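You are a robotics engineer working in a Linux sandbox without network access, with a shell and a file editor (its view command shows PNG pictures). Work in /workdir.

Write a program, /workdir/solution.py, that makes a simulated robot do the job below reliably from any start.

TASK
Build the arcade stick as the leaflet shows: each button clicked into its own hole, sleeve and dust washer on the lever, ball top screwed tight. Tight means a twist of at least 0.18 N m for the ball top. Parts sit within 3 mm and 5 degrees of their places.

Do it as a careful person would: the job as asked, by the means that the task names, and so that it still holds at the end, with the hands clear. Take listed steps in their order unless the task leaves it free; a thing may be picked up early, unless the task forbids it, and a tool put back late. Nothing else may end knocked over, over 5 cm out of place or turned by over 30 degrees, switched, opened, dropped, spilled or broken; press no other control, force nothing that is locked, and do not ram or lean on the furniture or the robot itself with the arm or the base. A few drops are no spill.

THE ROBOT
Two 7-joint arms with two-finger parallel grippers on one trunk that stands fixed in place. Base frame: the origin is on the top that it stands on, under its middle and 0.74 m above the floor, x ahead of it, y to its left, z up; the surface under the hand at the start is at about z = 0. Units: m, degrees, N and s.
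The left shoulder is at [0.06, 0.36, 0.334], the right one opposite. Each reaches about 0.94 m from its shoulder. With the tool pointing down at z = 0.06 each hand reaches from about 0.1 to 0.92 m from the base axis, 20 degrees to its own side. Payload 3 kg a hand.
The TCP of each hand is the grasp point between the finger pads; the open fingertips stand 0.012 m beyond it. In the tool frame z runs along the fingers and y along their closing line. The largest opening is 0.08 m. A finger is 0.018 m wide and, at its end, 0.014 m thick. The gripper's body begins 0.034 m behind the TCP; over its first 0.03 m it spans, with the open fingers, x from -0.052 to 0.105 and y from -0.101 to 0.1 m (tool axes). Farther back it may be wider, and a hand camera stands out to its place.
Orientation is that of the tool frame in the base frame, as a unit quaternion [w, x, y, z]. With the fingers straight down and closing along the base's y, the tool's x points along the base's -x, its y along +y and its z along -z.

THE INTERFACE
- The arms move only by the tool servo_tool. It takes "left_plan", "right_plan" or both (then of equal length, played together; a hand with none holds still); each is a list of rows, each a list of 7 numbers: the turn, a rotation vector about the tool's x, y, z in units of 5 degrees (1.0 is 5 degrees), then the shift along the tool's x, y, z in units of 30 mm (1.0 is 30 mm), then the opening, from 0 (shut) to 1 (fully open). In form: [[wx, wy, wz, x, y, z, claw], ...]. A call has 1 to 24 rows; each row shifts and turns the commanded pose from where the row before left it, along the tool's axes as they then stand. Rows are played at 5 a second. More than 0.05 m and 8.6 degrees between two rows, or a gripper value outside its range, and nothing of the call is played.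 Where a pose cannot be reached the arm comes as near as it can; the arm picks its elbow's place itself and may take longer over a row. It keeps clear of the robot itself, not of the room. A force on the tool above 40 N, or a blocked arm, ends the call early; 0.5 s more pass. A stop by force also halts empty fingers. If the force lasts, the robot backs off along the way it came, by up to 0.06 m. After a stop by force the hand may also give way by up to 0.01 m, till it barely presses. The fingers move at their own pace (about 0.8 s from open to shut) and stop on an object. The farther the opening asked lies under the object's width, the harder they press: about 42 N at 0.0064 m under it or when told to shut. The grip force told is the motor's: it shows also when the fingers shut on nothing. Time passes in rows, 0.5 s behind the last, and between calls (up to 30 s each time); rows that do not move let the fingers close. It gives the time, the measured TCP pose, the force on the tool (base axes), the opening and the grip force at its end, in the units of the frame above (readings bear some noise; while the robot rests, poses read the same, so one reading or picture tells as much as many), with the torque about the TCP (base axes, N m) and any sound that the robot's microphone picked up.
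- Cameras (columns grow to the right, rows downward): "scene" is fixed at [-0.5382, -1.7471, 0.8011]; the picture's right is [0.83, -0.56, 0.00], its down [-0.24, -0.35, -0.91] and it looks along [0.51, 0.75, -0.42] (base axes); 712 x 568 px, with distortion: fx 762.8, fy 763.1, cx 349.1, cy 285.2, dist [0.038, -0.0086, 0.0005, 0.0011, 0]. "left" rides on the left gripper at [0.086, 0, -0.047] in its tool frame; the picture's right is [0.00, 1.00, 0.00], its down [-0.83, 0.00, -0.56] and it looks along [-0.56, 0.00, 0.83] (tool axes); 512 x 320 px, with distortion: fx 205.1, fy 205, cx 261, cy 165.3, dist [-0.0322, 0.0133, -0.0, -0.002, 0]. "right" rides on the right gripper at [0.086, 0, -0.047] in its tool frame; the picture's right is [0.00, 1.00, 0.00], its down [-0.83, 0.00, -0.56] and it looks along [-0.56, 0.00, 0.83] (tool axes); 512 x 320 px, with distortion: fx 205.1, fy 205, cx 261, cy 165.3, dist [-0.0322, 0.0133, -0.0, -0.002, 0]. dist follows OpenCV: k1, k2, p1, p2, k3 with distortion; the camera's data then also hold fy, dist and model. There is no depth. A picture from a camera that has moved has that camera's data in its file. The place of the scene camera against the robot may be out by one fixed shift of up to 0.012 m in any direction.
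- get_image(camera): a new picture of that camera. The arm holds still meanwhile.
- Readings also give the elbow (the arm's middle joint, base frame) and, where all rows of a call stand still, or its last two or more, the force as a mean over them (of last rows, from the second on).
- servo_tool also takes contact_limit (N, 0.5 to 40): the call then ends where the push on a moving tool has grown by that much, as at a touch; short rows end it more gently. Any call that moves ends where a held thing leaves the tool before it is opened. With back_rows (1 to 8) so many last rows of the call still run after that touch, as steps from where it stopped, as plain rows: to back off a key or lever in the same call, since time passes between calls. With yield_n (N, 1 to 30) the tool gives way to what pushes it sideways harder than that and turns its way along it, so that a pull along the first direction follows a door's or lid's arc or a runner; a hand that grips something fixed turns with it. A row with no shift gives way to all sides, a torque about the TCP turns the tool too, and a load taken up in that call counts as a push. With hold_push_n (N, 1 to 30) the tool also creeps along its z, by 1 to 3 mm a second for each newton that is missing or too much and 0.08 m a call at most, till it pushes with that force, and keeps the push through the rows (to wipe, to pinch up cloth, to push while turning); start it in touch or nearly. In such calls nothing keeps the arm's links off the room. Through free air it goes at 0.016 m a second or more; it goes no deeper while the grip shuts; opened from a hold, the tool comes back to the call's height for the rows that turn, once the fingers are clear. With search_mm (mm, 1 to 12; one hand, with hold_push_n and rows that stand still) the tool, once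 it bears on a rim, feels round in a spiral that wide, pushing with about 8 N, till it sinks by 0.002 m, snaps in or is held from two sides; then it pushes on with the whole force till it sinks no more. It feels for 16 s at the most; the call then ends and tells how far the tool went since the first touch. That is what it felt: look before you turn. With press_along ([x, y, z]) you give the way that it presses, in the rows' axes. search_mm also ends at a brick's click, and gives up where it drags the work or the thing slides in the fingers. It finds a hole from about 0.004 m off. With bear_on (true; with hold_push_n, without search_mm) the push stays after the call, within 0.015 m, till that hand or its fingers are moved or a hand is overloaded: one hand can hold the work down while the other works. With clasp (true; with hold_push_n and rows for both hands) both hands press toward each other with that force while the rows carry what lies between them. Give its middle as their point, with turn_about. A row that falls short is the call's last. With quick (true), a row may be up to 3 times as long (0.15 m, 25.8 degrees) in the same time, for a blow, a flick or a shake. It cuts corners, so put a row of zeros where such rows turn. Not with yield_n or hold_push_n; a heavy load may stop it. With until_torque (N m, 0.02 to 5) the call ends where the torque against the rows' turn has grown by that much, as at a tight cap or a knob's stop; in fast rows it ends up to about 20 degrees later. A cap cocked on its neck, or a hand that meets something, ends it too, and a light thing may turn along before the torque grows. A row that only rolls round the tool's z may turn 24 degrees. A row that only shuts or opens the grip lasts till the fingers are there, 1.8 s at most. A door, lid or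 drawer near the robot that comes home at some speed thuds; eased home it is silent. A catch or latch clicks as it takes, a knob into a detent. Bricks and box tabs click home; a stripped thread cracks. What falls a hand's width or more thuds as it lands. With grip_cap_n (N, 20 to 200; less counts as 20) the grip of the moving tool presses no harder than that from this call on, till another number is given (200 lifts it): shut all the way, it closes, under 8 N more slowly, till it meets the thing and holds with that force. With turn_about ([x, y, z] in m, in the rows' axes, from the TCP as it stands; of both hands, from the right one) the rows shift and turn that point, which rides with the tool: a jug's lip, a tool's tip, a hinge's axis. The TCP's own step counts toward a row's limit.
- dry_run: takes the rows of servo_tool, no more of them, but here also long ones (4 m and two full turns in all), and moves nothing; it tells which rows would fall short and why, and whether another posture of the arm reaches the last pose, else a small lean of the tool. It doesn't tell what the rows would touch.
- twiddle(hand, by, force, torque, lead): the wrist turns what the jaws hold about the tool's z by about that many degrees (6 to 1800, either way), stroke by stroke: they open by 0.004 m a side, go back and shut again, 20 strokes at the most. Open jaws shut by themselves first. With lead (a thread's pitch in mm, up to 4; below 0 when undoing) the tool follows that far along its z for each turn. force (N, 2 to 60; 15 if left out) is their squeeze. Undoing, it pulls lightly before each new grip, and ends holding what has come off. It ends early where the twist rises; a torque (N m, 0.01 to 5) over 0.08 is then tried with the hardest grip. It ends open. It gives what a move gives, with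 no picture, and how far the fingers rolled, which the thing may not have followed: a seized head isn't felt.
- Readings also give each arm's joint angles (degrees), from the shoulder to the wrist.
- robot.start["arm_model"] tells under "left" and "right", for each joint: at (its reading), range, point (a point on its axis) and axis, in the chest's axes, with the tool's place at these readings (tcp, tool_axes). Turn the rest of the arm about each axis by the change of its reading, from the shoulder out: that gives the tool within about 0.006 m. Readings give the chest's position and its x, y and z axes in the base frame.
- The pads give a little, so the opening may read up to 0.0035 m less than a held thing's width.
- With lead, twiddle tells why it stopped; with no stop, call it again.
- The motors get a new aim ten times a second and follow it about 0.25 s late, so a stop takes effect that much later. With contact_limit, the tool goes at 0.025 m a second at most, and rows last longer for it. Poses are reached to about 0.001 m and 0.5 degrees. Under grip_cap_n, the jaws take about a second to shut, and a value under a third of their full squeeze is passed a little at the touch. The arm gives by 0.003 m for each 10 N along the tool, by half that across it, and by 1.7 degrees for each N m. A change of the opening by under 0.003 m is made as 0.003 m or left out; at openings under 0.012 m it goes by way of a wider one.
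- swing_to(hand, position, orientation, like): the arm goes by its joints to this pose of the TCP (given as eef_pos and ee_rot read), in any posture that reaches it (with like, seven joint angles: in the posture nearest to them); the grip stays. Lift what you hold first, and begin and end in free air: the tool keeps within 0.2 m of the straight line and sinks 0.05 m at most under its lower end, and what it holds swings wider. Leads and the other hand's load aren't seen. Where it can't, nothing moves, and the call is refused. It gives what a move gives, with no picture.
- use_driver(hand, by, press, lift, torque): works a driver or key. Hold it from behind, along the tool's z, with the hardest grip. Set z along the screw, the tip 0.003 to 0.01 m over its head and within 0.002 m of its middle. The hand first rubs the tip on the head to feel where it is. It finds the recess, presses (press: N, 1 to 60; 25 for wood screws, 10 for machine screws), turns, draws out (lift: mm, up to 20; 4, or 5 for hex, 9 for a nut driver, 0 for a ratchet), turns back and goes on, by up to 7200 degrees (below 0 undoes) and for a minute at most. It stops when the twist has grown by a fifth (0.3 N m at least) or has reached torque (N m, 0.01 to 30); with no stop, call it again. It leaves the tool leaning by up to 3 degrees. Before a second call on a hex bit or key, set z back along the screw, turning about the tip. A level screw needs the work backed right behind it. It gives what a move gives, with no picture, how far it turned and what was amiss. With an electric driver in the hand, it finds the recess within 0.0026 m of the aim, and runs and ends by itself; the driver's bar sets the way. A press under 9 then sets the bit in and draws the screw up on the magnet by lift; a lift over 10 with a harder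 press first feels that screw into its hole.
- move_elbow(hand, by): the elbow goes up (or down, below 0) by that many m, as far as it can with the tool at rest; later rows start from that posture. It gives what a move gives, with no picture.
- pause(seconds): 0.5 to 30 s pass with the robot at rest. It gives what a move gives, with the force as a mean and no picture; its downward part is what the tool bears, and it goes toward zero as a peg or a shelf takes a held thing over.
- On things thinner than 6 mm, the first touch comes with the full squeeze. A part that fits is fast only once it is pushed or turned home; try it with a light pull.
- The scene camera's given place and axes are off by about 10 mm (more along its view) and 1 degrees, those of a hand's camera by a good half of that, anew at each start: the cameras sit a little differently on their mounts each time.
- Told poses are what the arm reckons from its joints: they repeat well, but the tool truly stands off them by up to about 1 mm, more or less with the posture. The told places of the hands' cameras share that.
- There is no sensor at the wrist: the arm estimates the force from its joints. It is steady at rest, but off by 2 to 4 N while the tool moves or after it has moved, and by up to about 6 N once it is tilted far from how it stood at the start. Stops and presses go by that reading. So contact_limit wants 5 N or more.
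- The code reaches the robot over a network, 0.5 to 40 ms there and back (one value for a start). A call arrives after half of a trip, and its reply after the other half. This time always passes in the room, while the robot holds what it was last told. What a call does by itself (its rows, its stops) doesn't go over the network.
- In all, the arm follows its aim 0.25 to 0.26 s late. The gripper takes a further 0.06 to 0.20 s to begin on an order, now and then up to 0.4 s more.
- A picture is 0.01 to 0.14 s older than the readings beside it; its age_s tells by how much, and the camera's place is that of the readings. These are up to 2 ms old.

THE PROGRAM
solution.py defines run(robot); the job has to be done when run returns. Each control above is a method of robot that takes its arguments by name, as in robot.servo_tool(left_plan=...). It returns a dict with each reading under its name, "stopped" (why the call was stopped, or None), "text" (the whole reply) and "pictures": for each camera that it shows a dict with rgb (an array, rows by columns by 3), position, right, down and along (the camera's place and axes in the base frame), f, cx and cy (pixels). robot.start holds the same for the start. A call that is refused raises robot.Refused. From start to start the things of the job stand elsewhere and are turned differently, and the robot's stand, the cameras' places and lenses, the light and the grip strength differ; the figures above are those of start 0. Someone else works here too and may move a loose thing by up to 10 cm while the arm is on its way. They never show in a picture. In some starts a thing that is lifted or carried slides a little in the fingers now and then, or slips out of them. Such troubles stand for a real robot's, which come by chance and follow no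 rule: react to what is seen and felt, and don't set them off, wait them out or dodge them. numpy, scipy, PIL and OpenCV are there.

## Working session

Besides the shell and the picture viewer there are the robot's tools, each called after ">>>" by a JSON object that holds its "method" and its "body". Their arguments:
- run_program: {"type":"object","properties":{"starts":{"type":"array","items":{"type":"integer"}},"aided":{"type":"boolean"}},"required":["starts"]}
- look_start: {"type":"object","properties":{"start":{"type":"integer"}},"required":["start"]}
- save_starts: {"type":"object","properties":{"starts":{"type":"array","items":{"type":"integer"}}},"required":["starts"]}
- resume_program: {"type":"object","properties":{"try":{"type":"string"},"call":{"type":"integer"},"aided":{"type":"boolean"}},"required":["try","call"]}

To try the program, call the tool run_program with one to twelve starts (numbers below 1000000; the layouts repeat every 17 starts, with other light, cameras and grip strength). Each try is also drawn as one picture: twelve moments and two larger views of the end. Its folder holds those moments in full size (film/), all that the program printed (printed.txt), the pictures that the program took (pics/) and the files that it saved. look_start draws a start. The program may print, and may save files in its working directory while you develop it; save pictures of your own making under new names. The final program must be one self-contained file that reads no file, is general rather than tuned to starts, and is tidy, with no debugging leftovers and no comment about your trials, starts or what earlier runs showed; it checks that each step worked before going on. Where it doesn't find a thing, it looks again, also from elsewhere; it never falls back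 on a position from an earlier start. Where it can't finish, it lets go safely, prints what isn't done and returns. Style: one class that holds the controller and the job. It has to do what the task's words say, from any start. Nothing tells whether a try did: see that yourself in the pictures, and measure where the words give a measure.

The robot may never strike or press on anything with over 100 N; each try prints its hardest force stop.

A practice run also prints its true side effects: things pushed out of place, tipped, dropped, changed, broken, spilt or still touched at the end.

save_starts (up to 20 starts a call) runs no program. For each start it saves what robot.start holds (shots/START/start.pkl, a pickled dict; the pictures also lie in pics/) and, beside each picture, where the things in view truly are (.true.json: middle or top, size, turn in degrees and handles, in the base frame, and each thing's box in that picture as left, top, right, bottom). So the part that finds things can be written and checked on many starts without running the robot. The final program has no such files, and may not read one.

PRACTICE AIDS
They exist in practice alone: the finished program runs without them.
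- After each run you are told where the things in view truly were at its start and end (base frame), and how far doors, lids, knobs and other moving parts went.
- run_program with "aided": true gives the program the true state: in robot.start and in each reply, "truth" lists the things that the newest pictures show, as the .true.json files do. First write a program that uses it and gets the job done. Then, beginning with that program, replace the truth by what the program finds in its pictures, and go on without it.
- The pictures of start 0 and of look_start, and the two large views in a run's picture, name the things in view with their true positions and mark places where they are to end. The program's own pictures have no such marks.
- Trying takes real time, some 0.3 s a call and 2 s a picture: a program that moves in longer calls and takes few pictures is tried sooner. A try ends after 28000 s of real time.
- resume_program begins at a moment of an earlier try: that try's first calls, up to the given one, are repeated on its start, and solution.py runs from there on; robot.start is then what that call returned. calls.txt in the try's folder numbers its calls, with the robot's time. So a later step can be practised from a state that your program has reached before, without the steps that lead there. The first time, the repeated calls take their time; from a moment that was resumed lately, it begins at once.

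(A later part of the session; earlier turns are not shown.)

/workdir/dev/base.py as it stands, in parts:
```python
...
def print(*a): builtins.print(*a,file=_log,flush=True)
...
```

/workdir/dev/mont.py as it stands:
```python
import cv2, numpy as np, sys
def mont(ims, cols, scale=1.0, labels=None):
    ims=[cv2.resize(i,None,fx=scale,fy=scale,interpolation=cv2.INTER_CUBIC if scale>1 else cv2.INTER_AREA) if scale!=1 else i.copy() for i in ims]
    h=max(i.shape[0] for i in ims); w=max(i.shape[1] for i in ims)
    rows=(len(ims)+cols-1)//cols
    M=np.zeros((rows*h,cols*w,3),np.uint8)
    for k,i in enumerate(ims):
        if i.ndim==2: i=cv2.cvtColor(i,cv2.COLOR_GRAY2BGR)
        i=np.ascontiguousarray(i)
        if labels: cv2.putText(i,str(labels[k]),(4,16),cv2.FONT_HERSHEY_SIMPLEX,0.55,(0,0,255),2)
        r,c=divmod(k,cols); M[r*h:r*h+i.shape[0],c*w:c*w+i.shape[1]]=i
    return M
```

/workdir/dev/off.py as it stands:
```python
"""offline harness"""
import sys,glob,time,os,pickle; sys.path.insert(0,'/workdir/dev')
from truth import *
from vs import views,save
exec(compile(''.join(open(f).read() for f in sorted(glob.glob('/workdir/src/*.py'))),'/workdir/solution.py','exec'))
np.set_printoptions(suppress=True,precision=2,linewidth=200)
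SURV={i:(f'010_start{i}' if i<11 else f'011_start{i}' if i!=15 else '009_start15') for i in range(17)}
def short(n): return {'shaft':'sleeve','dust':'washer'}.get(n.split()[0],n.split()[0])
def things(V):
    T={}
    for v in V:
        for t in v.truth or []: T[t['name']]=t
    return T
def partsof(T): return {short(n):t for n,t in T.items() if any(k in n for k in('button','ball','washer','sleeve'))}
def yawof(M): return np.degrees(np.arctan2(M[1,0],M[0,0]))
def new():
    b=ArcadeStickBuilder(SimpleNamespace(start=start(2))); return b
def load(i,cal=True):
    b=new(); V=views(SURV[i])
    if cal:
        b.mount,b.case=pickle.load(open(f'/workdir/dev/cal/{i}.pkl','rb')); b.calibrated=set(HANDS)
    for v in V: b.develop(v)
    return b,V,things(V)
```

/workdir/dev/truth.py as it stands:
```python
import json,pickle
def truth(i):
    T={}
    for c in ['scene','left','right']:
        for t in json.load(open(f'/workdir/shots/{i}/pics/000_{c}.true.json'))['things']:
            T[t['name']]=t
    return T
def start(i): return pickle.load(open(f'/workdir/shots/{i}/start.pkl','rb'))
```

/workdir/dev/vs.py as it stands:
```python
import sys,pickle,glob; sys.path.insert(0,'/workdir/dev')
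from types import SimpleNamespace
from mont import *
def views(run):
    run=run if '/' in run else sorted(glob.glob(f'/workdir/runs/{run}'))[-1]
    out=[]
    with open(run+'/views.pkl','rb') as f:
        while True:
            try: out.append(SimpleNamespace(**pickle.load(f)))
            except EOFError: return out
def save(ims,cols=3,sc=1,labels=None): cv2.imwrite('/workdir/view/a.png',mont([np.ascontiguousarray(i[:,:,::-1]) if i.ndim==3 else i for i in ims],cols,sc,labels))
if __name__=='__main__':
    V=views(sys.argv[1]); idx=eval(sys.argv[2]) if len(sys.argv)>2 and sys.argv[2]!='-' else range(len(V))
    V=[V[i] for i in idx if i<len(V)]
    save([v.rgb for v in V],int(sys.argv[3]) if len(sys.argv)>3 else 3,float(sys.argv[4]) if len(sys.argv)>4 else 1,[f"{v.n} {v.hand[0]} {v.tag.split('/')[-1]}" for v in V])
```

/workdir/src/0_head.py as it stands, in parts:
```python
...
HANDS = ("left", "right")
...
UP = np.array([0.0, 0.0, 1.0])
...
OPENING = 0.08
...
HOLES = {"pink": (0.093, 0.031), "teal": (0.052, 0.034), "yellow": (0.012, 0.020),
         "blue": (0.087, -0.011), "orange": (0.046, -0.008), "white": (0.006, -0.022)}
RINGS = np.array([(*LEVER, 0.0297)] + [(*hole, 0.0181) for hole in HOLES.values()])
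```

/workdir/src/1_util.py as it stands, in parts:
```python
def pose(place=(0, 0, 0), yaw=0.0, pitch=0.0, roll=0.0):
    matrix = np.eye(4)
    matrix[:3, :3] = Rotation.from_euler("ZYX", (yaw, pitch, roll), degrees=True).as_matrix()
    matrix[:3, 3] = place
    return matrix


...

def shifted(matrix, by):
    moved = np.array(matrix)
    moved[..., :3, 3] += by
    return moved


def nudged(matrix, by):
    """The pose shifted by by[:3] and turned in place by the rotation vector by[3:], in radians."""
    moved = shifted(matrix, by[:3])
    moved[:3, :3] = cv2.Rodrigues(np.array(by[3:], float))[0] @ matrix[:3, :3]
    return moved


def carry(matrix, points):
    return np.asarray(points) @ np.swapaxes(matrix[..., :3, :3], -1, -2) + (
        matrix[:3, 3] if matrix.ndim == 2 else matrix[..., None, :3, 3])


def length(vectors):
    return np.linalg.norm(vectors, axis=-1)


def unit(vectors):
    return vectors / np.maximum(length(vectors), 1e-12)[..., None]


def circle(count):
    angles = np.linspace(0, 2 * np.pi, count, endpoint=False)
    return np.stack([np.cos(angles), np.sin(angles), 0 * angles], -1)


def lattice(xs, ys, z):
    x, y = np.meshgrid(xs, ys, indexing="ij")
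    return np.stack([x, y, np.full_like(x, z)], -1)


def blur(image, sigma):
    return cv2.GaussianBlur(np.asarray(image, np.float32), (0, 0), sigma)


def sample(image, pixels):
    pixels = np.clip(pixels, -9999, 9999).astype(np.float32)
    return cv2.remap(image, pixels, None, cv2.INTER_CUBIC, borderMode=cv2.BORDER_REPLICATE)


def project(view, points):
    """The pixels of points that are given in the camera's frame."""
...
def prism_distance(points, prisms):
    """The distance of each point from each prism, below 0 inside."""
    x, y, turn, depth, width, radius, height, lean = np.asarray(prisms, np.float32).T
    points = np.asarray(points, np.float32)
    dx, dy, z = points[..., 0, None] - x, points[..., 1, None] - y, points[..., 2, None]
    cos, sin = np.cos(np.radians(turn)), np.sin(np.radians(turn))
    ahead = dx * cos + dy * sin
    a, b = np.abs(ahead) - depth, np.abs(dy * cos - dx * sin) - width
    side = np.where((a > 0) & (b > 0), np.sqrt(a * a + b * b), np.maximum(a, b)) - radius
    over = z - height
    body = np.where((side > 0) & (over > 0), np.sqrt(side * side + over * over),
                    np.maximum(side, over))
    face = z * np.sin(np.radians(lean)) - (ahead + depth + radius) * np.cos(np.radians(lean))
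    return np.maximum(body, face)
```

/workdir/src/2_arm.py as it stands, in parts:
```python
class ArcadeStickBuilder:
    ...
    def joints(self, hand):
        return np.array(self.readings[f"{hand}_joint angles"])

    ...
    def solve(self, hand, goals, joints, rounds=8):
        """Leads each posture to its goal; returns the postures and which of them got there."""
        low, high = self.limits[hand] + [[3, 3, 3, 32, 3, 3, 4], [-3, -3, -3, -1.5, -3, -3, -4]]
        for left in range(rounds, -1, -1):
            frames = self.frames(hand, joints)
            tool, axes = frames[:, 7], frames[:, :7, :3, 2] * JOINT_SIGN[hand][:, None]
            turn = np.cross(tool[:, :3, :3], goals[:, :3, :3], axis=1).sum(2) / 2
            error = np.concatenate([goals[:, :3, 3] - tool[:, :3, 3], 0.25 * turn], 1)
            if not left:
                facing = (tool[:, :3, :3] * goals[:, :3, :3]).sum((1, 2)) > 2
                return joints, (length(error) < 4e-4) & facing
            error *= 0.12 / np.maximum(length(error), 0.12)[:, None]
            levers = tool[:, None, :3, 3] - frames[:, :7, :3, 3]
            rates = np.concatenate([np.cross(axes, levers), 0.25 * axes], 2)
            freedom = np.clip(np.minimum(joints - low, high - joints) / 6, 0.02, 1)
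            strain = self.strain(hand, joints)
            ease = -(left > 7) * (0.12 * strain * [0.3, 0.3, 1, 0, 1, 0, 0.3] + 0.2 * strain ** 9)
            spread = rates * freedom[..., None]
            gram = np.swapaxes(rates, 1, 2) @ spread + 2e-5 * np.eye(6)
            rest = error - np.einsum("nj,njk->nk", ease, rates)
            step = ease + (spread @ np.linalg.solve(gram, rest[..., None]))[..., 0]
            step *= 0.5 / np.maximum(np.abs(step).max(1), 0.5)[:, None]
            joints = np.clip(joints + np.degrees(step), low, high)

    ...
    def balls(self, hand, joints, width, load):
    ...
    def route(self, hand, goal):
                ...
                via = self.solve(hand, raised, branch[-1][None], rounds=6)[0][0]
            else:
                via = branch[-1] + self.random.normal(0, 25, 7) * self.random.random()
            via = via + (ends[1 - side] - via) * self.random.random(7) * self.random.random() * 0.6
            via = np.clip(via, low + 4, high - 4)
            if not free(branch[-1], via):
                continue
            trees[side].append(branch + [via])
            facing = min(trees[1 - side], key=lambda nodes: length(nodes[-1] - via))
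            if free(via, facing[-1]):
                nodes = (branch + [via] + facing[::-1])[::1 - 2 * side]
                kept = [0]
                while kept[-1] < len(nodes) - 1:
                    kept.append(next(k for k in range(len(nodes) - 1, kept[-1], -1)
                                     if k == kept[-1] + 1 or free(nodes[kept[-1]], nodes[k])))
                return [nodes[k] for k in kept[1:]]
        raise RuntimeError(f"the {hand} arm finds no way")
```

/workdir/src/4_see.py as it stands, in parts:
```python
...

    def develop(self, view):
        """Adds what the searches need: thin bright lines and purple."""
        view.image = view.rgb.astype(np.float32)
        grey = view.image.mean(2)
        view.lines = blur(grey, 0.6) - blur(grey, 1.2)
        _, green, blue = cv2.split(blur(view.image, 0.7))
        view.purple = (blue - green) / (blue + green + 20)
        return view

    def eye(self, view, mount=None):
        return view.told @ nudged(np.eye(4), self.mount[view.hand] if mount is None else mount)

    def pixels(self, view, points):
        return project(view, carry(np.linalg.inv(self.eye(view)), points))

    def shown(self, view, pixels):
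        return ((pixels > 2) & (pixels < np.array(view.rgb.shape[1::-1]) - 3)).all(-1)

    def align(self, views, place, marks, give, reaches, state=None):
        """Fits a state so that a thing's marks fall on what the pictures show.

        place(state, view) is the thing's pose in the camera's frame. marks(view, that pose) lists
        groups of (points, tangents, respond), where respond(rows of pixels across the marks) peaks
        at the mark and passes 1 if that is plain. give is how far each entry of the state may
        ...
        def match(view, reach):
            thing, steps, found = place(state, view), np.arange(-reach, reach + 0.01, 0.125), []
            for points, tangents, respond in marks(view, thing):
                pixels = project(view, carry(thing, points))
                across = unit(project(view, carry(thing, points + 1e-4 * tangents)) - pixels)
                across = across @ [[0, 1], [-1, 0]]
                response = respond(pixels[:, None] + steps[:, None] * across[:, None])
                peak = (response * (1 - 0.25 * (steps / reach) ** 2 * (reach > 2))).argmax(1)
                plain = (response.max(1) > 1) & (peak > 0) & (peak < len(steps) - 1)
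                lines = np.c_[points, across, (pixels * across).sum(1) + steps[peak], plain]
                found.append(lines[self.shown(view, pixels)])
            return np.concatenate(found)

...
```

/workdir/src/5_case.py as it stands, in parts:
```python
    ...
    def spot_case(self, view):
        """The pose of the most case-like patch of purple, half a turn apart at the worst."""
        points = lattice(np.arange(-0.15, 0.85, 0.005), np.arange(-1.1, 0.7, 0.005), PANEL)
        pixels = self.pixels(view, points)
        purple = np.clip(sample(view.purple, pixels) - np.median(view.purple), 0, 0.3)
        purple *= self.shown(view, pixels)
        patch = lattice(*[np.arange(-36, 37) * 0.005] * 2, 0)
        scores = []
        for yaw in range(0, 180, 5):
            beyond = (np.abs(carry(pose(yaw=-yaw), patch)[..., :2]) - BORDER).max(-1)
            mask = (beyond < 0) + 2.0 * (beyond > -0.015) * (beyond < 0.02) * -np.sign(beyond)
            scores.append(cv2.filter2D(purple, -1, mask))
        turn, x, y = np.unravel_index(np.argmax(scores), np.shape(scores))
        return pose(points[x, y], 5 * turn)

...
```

View /workdir/view/a.png

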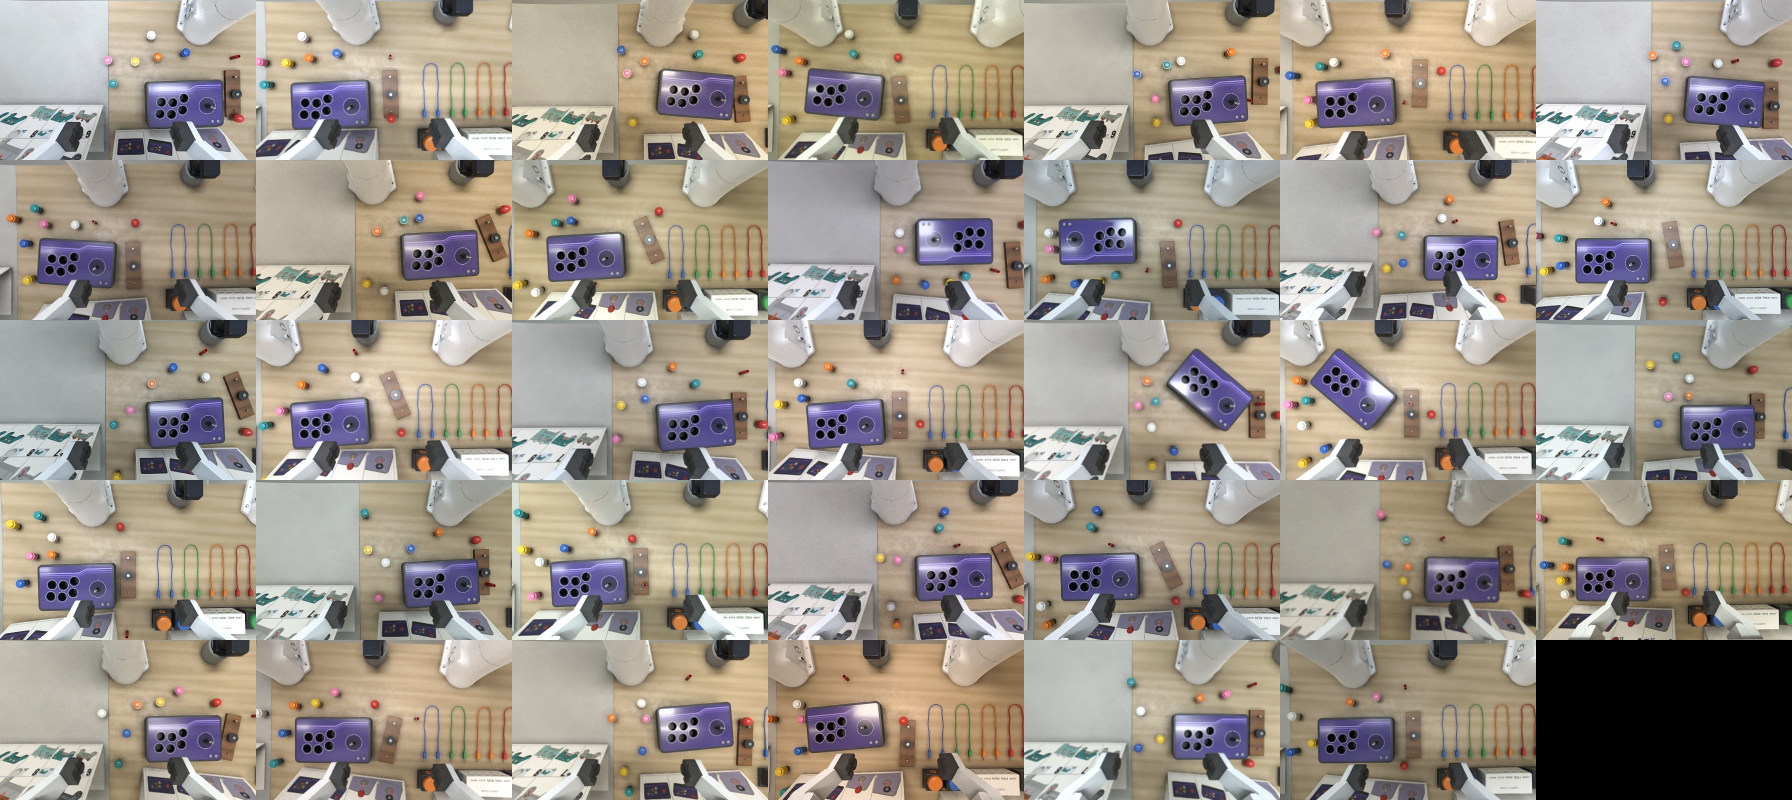

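```bash
cd /workdir/dev && cat > /tmp/t4.py <<'E'
import pickle,numpy as np,cv2
np.set_printoptions(suppress=True,precision=2,linewidth=200)
rows=pickle.load(open('/tmp/col.pkl','rb'))
for n in sorted({r[3] for r in rows}):
    R=[r for r in rows if r[3]==n]; c=np.array([r[4]/r[5]*r[5].mean() for r in R],np.float32)
    H=cv2.cvtColor(c[None]/255,cv2.COLOR_RGB2HSV)[0]; H[:,0]=(H[:,0]+90)%360-90
    print(n.ljust(7),*[np.percentile(H[:,k],[5,15,50,85,95]) for k in range(3)],np.percentile(c.max(1)/[r[7].mean() for r in R],[5,50,95]))
print(np.percentile([r[5].mean() for r in rows],[0,5,50,95,100]),np.percentile([r[7].mean() for r in rows],[0,5,50,95,100]))
E
python3 /tmp/t4.py; cd ..; cat > /tmp/t3.py <<'E'
import sys; sys.path.insert(0,'/workdir/dev')
from vs import *
A=pickle.load(open('/workdir/runs/006_start2/shots.pkl','rb'));B=pickle.load(open('/workdir/runs/008_start2/shots.pkl','rb'))
save([s['rgb'][130:,130:390] for s in [A[0],A[1],A[3],A[6],A[9],B[0],B[1],B[2],B[5],B[6],B[7],B[12]]],4,1.8)
E
python3 /tmp/t3.py
```

```text
ball    [1.31 1.84 2.7  3.28 3.64] [0.5  0.55 0.64 0.69 0.71] [0.61 0.65 0.75 0.85 0.91] [1.09 1.33 1.54]
blue    [219.68 220.01 220.77 222.18 223.56] [0.32 0.44 0.56 0.63 0.65] [0.65 0.69 0.77 0.87 0.93] [1.18 1.36 1.54]
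orange  [20.95 22.94 24.84 26.16 26.89] [0.37 0.49 0.65 0.71 0.73] [0.77 0.83 0.92 1.   1.02] [1.43 1.61 1.79]
pink    [-33.39 -30.06 -23.99 -21.44 -20.18] [0.24 0.31 0.37 0.39 0.4 ] [0.82 0.86 0.95 1.01 1.04] [1.48 1.61 1.82]
sleeve  [ 3.29  5.46  7.69 10.28 15.61] [0.32 0.48 0.66 0.72 0.75] [0.27 0.34 0.43 0.5  0.58] [0.52 0.75 1.02]
teal    [179.43 180.49 182.73 185.68 186.73] [0.25 0.35 0.5  0.56 0.59] [0.53 0.56 0.65 0.74 0.81] [0.94 1.14 1.34]
washer  [-75.98 -45.7   34.82 248.88 264.89] [0.01 0.01 0.03 0.06 0.07] [0.22 0.25 0.29 0.48 0.56] [0.41 0.53 0.91]
white   [-50.2   -0.08  28.84  96.47 235.68] [0.01 0.02 0.04 0.06 0.07] [0.81 0.87 0.96 1.02 1.04] [1.48 1.64 1.87]
yellow  [44.1  45.18 46.49 48.27 51.12] [0.38 0.51 0.67 0.72 0.74] [0.79 0.84 0.94 1.01 1.04] [1.46 1.63 1.83]
[ 97.44 122.88 172.16 231.39 248.66] [104.62 124.92 145.11 168.07 177.94]
```

View /workdir/view/a.png

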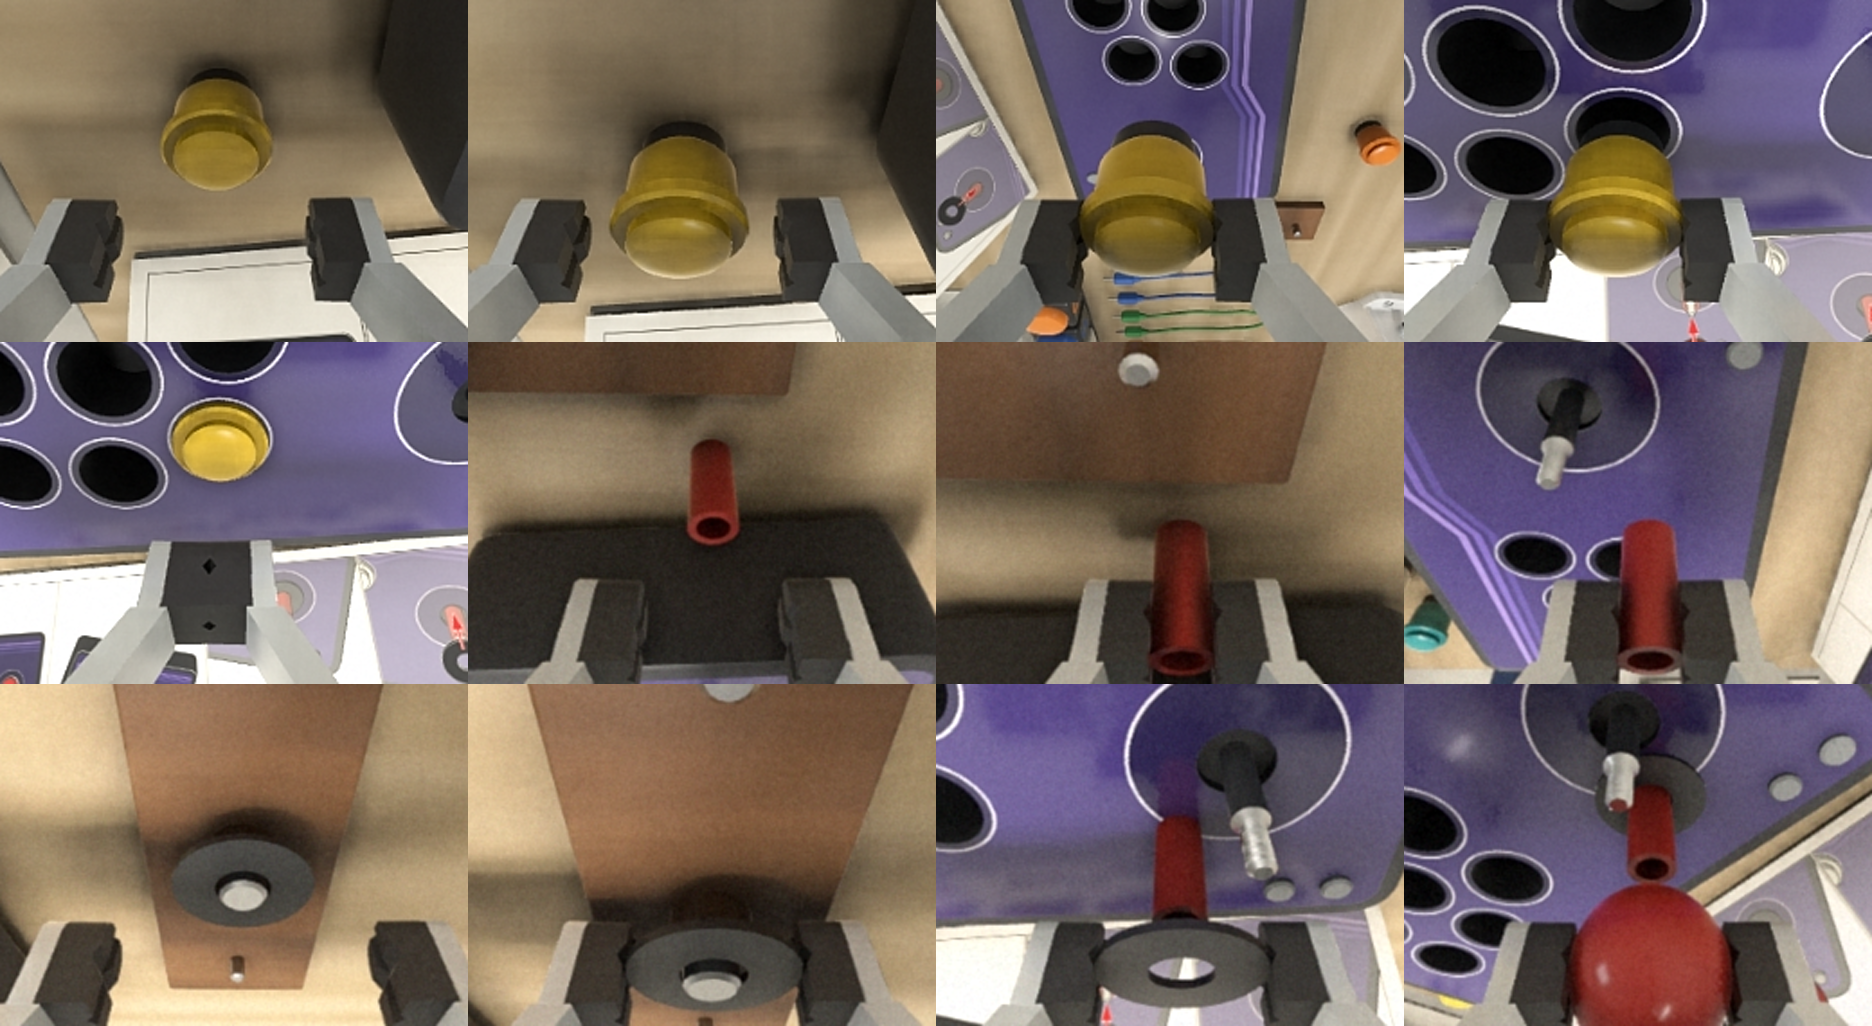

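```bash
cd /workdir
cat > /tmp/t3.py <<'E'
import sys; sys.path.insert(0,'/workdir/dev')
from vs import *
V=views('009_start15'); W=views('010_start7'); X=views('010_start10')
save([cv2.resize(v.rgb[y:y+170,x:x+200],None,fx=2.5,fy=2.5,interpolation=cv2.INTER_CUBIC) for v,x,y in((V[3],130,0),(V[7],0,130),(V[9],0,60),(W[3],130,0),(X[9],130,100),(X[10],200,0))],3)
E
python3 /tmp/t3.py
```

```text
(no output)
```

View /workdir/view/a.png

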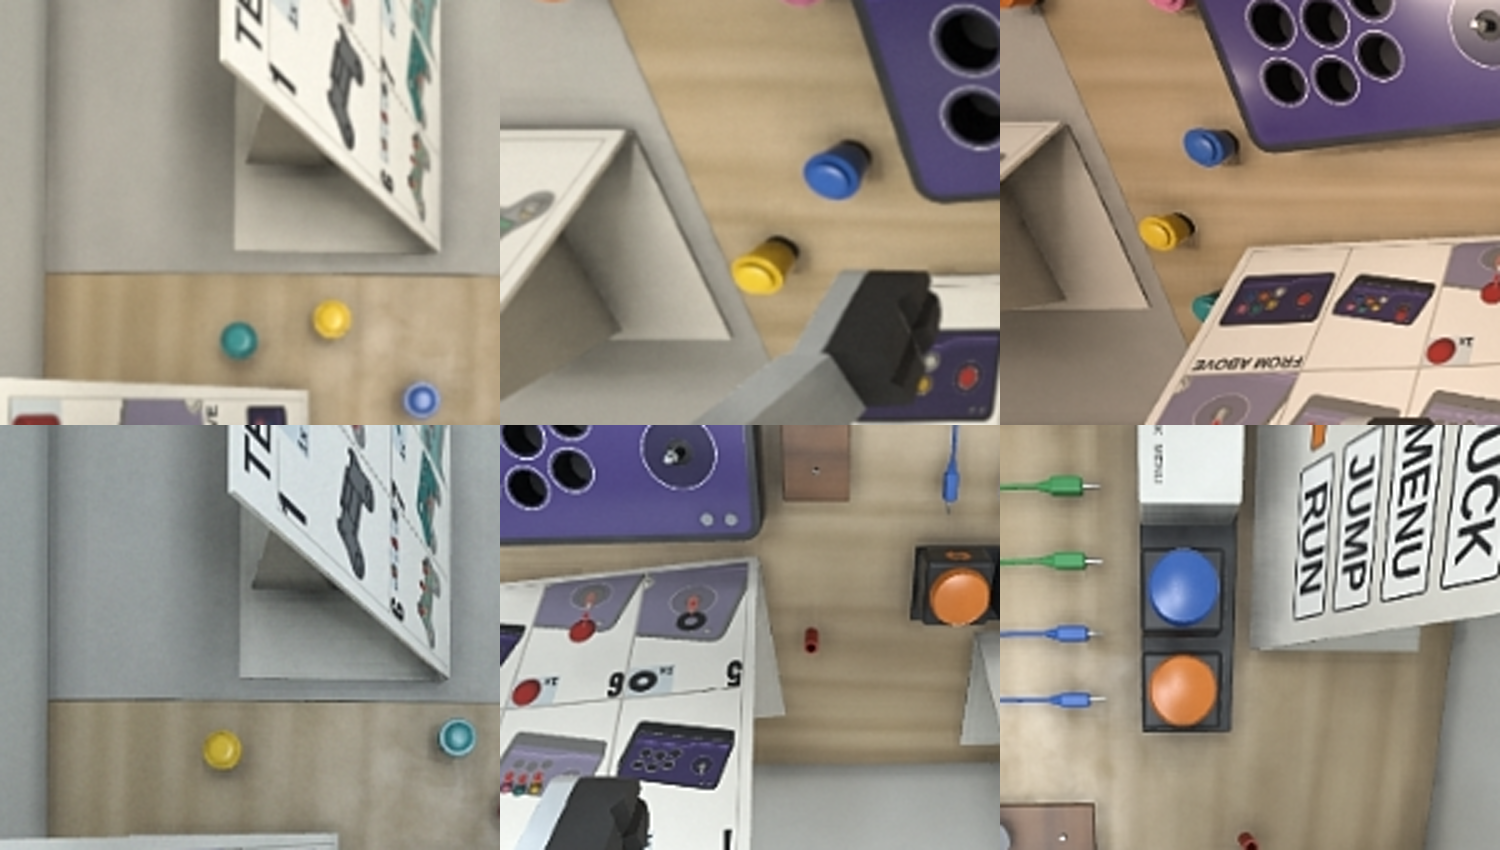

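```bash
cd /workdir
cat >> src/0_head.py <<'E'
# The parts. An outline lists (radius, height) about the part's origin, where it is gripped; foot
# is how far the part reaches below that, and size the radius of the blob that it makes.
BUTTON = SimpleNamespace(radius=0.01675, foot=0.0258, size=0.017, outline=(
    (0.013, -0.0198), (0.0147, -0.016), (0.0147, -0.0018), (0.01675, -0.0018), (0.01675, 0.0012),
    (0.0123, 0.0017), (0.0123, 0.0055), (0.008, 0.0068), (0, 0.0072)))
SLEEVE = SimpleNamespace(radius=0.007, foot=0.015, size=0.009,
                         outline=((0.007, -0.015), (0.007, 0.015)))
WASHER = SimpleNamespace(radius=0.019, foot=0.001, size=0.018,
                         outline=((0.019, -0.001), (0.019, 0.001)))
BALL = SimpleNamespace(radius=0.0175, foot=0.0165, size=0.0175, outline=[
    (0.0175 * np.cos(angle), 0.0175 * np.sin(angle)) for angle in np.linspace(-1.23, 1.5, 24)])
SHAPES = {**dict.fromkeys(HOLES, BUTTON), "sleeve": SLEEVE, "washer": WASHER, "ball": BALL}
# Hue, how far it may be off, and the saturation from which a colour counts.
COLOURS = {"pink": (336, 20, 0.12), "teal": (183, 22, 0.15), "yellow": (47, 10, 0.36),
           "blue": (221, 16, 0.2), "orange": (24, 10, 0.45), "sleeve": (2, 14, 0.38),
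           "ball": (2, 12, 0.35)}


E
python3 - <<'E'
s=open('/workdir/src/0_head.py').read()
s=s.replace("HOLES.values()])\n\n\n#","HOLES.values()])\n\n#")
open('/workdir/src/0_head.py','w').write(s)
s=open('/workdir/src/1_util.py').read()
s=s.replace('''def blur(''','''def ramp(values, start, end):
    return np.clip((values - start) / (end - start), 0, 1)


def surface(shape):
    """Points all over a part's coloured surface."""
    corners = np.array(shape.outline)
    outline = np.concatenate([np.linspace(a, b, int(length(b - a) / 0.001) + 2)
                              for a, b in zip(corners, corners[1:])])
    return (outline[:, None, :1] * circle(72) + outline[:, None, 1:] * UP).reshape(-1, 3)


def blur(''')
open('/workdir/src/1_util.py','w').write(s)
s=open('/workdir/src/4_see.py').read()
a=s.index('    def develop('); b=s.index('    def eye(')
s=s[:a]+'''    def develop(self, view):
        """Balances the colours on the grey fingers and adds the maps that the searches need."""
        fingers = [(0.009, side * (view.width / 2 + y), z)
                   for side in (-1, 1) for y, z in ((0.013, -0.017), (0.016, -0.024))]
        white = np.median(sample(blur(view.rgb, 2), self.pixels(view, carry(view.tool, [fingers])))[0], 0)
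        view.image = view.rgb * (white.mean() / white)
        view.hue, view.saturation, value = cv2.split(
            cv2.cvtColor(blur(view.image, 0.7), cv2.COLOR_RGB2HSV))
        view.value = value / view.image.mean()
        grey = view.image.mean(2)
        view.lines = blur(grey, 0.6) - blur(grey, 1.2)
        view.robot = np.zeros(grey.shape, np.float32)
        for hand in HANDS:
            own = hand == view.hand
            centres, radii = self.balls(hand, view.joints[hand][None], view.width if own else OPENING,
                                        np.zeros((0, 4)))
            for centre, radius in zip(carry(np.linalg.inv(self.eye(view)), centres[0]), radii):
                if centre[2] > 0.4 * length(centre) + radius:
                    rim = centre + radius * circle(12) @ facing(centre)[:3, :3].T
                    cv2.fillConvexPoly(view.robot, project(view, rim).round().astype(np.int32), 1)
        return view

'''+s[b:]
s=s.replace('''        return ((pixels > 2) & (pixels < np.array(view.rgb.shape[1::-1]) - 3)).all(-1)
''','''        """Whether pixels lie in the picture and off the robot."""
        inside = ((pixels > 2) & (pixels < np.array(view.rgb.shape[1::-1]) - 3)).all(-1)
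        column, row = np.moveaxis((pixels * inside[..., None]).round().astype(int), -1, 0)
        return inside & (view.robot[row, column] == 0)
''')
s=s.replace("across @ [[0, 1], [-1, 0]]","across @ [[0, -1], [1, 0]]")
open('/workdir/src/4_see.py','w').write(s)
s=open('/workdir/src/1_util.py').read()
s=s.replace('''def shifted(''','''def facing(axis, place=(0, 0, 0)):
    """A pose whose z runs along the axis and whose y is level."""
    return pose(place, np.degrees(np.arctan2(axis[1], axis[0])), lean(axis))


def lean(axis):
    """The angle between an axis and straight up."""
    return np.degrees(np.arctan2(length(axis[..., :2]), axis[..., 2]))


def shifted(''')
s=s.replace("height, lean = np.asarray","height, slant = np.asarray").replace("np.radians(lean)","np.radians(slant)")
open('/workdir/src/1_util.py','w').write(s)
s=open('/workdir/src/2_arm.py').read()
s=s.replace("facing = (tool","aligned = (tool").replace("& facing","& aligned").replace("facing = min(","nearest = min(").replace("facing[","nearest[")
open('/workdir/src/2_arm.py','w').write(s)
s=open('/workdir/src/5_case.py').read()
s=s.replace('''        purple = np.clip(sample(view.purple, pixels) - np.median(view.purple), 0, 0.3)
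        purple *= self.shown(view, pixels)
''','''        purple = sample(self.likeness(view, "case"), pixels) * self.shown(view, pixels)
''')
open('/workdir/src/5_case.py','w').write(s)
E
sed -i 's/"ball": (2, 12, 0.35)}/"ball": (2, 12, 0.35), "case": (255, 28, 0.03), "block": (21, 10, 0.2)}/' src/0_head.py
cat > src/6_room.py <<'E'
    # Finding what is in the way

    def find_leaflets(self, views):
        """The poses of the leaning leaflets: origin amid the lower edge, z up the plate."""
        def place(state, view):
            return np.linalg.inv(self.eye(view)) @ nudged(plate, state)

        def marks(view, _):
            def respond(pixels):
                half = 4 * (pixels[:, 1:2] - pixels[:, :1])
                inner, outer = (sample(view.paper, pixels + k * half) for k in (-1, 1))
                return 30 * (inner - outer) * (sample(view.saturation, pixels - 3 * half) < 0.2)
            return [(edge, along, respond)]

        corners = np.array([(0, 1, 0), (0, 1, 1), (0, -1, 1), (0, -1, 0), (0, 1, 0)]) * LEAFLET
        edge = np.concatenate([np.linspace(a, b, 22)[1:-1] for a, b in zip(corners, corners[1:])])
        along = np.repeat(unit(np.diff(corners, axis=0)), 20, 0)
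        inward = np.cross([1, 0, 0], along)
        for view in views:
            view.paper = blur(view.image[..., 2], 0.5) / view.image.mean()
        ground = lattice(np.arange(0.25, 0.66, 0.004), np.arange(-1.3, 0.7, 0.004), 0)
        return edge, along, inward, ground, place, marks

E
cat > src/7_parts.py <<'E'
    # Finding the parts

    def likeness(self, view, name):
        """For each pixel, from 0 to 1, how well it has the colour of the named thing."""
        if name in COLOURS:
            hue, spread, least = COLOURS[name]
            off = ((view.hue - hue + 180) % 360 - 180) / spread
            return (np.clip(1 - off ** 4, 0, 1) * ramp(view.saturation, least, least + 0.14)
                    * ramp(view.value, 0.1, 0.2))
        grey = ramp(view.saturation, 0.26, 0.14)
        return grey * (ramp(view.value, 0.3, 0.6) if name == "white" else ramp(view.value, 1.3, 0.9))

    def part_marks(self, name, view, part):
        """A part's outline against its background."""
        def respond(pixels):
            half = 4 * (pixels[:, 1:2] - pixels[:, :1])
            inner, outer = (sample(smooth, pixels + k * half) for k in (-1, 1))
            contrast = length(inner - outer) / (length(inner + outer).mean(1)[:, None] + 100)
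            return 120 * contrast * sample(like, pixels - 3.5 * half) * (
                1 - 0.75 * sample(like, pixels + 3.5 * half))

        smooth, like = blur(view.image, 0.6), self.likeness(view, name)
        points = surface(SHAPES[name])
        flat = project(view, carry(part, points))
        flat = (flat - flat.mean(0)) @ np.linalg.inv(np.linalg.cholesky(np.cov(flat.T) + 1e-6 * np.eye(2))).T
        sector = (np.arctan2(flat[:, 1], flat[:, 0]) * 20 / np.pi % 40).astype(int)
        order = np.lexsort((length(flat), sector))
        points = points[order[np.diff(sector[order], append=99) > 0]]
        return [(points, unit(np.roll(points, -1, 0) - np.roll(points, 1, 0)), respond)]

    def fit_part(self, name, views, guess, give, reaches=(5, 3, 2, 1.5)):
        """A part's pose near the guess, and how well each view bears it out."""
        state, met = self.align(
            views, lambda state, view: np.linalg.inv(self.eye(view)) @ nudged(guess, state),
            lambda view, part: self.part_marks(name, view, part), np.array(give), reaches)
        return nudged(guess, state), met

E
cat >> dev/off.py <<'E'
def truepose(n,t):
    return pose(np.array(t['centre'])+[0,0,{'sleeve':0,'washer':0,'ball':-.0005}.get(n,.0258-.017)])
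E
cat > dev/t_fit.py <<'E'
from off import *
R={}
rng=np.random.default_rng(0)
for i in range(17):
    b,V,T=load(i); P=partsof(T)
    for n,t in P.items():
        M=truepose(n,t); t0=time.time()
        W=[v for v in V if b.shown(v,b.pixels(v,M[:3,3]+.02*circle(6))).all()]
        F,met=b.fit_part(n,W,shifted(M,rng.normal(0,.002,3)),[.01,.01,.01,1e-6,1e-6,1e-6],(4,2,1.5))
        R.setdefault(n,[]).append([*(F-M)[:3,3]*1e3,np.median(met),len(W),time.time()-t0])
for n,r in R.items():
    r=np.array(r); print(n.ljust(7),'mean',r.mean(0),'sd',r[:,:3].std(0),'max',abs(r[:,:3]).max(0),'min met %.2f'%r[:,3].min())
E
cd dev; python3 t_fit.py 2>&1 | tail -12
```

```text
sleeve  mean [ 0.12  0.15 -1.79  0.38 10.    0.25] sd [1.52 1.37 1.82] max [3.91 3.58 5.36] min met 0.20
washer  mean [-0.21  0.01  1.04  0.54 11.29  0.09] sd [1.25 0.91 0.7 ] max [4.18 2.27 2.47] min met 0.28
orange  mean [-0.48  0.06 -0.51  0.47  9.59  0.29] sd [1.59 1.23 1.53] max [3.75 2.86 5.34] min met 0.29
pink    mean [ 0.05 -0.23  0.25  0.4  10.12  0.26] sd [1.45 0.84 1.01] max [2.55 2.01 2.46] min met 0.26
white   mean [-0.28 -0.27  1.22  0.56  9.82  0.1 ] sd [1.12 1.09 1.11] max [2.21 2.43 3.41] min met 0.35
teal    mean [-0.2  -0.56 -0.42  0.42  9.35  0.5 ] sd [1.61 1.39 1.57] max [3.49 3.24 4.7 ] min met 0.20
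blue    mean [-0.36 -0.77  0.43  0.45 11.    0.21] sd [1.22 1.02 1.02] max [2.32 3.97 2.31] min met 0.24
yellow  mean [-0.08 -0.41  0.61  0.5  10.35  0.64] sd [1.49 0.71 1.02] max [3.15 1.95 3.29] min met 0.32
ball    mean [ 0.01  0.53 -0.31  0.52  9.24  0.25] sd [1.24 1.05 0.93] max [3.84 2.36 1.85] min met 0.40
```

```bash
cd /workdir/dev; cat >> off.py <<'E'
def overlay(b,n,v,F,size=256,half=None):
    c=b.pixels(v,F[:3,3]); pts=b.part_marks(n,v,np.linalg.inv(b.eye(v))@F)[0][0]; u=b.pixels(v,carry(F,pts))
    c=(u.max(0)+u.min(0))/2; half=half or abs(u-c).max()*1.4+2; k=size/2/half
    im=cv2.warpAffine(np.clip(v.image,0,255).astype(np.uint8),np.array([[k,0,size/2-k*c[0]],[0,k,size/2-k*c[1]]]),(size,size),flags=cv2.INTER_CUBIC)
    for p,s in zip(u,b.shown(v,u)): cv2.circle(im,tuple(((p-c)*k+size/2).round().astype(int)),1,(0,255,0) if s else (255,0,255),-1)
    return im
E
cat > /tmp/t5.py <<'E'
import sys; sys.path.insert(0,'/workdir/dev')
from off import *
b,V,T=load(2); P=partsof(T); ims=[];L=[]
for n,t in P.items():
    M=truepose(n,t); W=sorted([v for v in V if b.shown(v,b.pixels(v,M[:3,3]+.02*circle(6))).all()],key=lambda v:length(v.told[:3,3]-M[:3,3]))
    for v in W[:3]:
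        F,met=b.fit_part(n,[v],M,[.01,.01,1e-6,1e-6,1e-6,1e-6],(4,2,1.5)); m,r=b.last; ok=m[0][:,6]>0
        ims.append(overlay(b,n,v,F,200)); L.append('%.2f p%.2f b%.2f'%(met[0],ok.mean(),np.median(r[0][ok])))
v=V[4]; im=v.rgb.copy(); im[v.robot>0]//=2; ims.append(cv2.resize(im,(200,125))); L.append('')
save(ims,7,1,L)
E
python3 /tmp/t5.py
```

```text
(no output)
```

View /workdir/view/a.png

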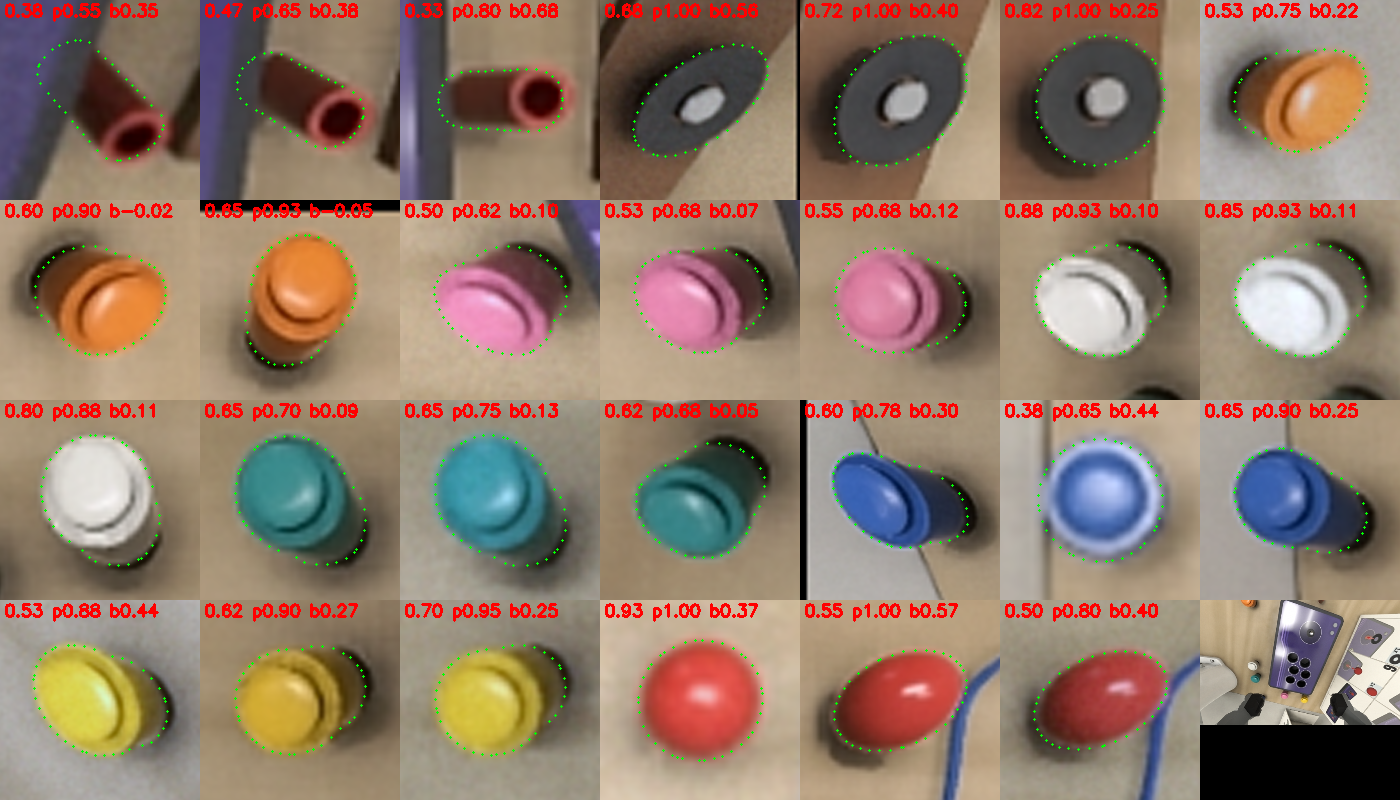

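```bash
cd /workdir; python3 - <<'E'
s=open('/workdir/src/7_parts.py').read()
a=s.index('            contrast ='); b=s.index('        smooth, like')
s=s[:a]+'''            contrast = length(inner - outer) / (length(inner + outer).mean(1)[:, None] + 100)
            crest = contrast >= np.maximum(np.roll(contrast, 1, 1), np.roll(contrast, -1, 1))
            within = np.max([sample(like, pixels - k * half) for k in (3, 7)], 0)
            return 100 * contrast * crest * (0.15 + within) * (1 - 0.8 * sample(like, pixels + 4 * half))

'''+s[b:]
open('/workdir/src/7_parts.py','w').write(s)
s=open('/workdir/src/0_head.py').read()
s=s.replace("    (0.013, -0.0198), (0.0147","    (0.012, -0.0258), (0.012, -0.0198), (0.013, -0.0198), (0.0147")
s=s.replace("((0.007, -0.015), (0.007, 0.015))","((0.00675, -0.015), (0.00675, 0.015))")
open('/workdir/src/0_head.py','w').write(s)
E
cd dev; python3 t_fit.py 2>&1 | tail -12; python3 /tmp/t5.py
```

```text
sleeve  mean [ 0.2   0.15 -1.34  0.49 10.    0.25] sd [1.57 1.34 1.44] max [3.66 3.16 3.96] min met 0.31
washer  mean [-0.22  0.01  1.13  0.51 11.29  0.09] sd [1.25 0.97 0.71] max [4.22 2.28 2.43] min met 0.30
orange  mean [-0.49 -0.03 -0.02  0.53  9.59  0.28] sd [1.51 1.23 1.54] max [3.8  2.78 5.02] min met 0.38
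pink    mean [ 0.03 -0.18  0.33  0.47 10.12  0.26] sd [1.51 0.93 1.03] max [2.46 2.05 2.49] min met 0.33
white   mean [-0.28 -0.32  1.    0.57  9.82  0.1 ] sd [1.14 1.13 1.2 ] max [2.2  2.63 3.63] min met 0.35
teal    mean [-0.08 -0.61 -0.27  0.52  9.35  0.49] sd [1.62 1.25 1.47] max [3.66 3.08 4.12] min met 0.31
blue    mean [-0.3  -0.66  0.47  0.53 11.    0.21] sd [1.18 1.07 0.94] max [2.34 3.96 2.12] min met 0.23
yellow  mean [-0.2  -0.41  0.61  0.54 10.35  0.62] sd [1.4  0.67 1.04] max [3.01 1.82 3.38] min met 0.25
ball    mean [ 0.07  0.45 -0.35  0.52  9.24  0.24] sd [1.25 1.02 0.88] max [3.9  2.31 1.77] min met 0.34
```

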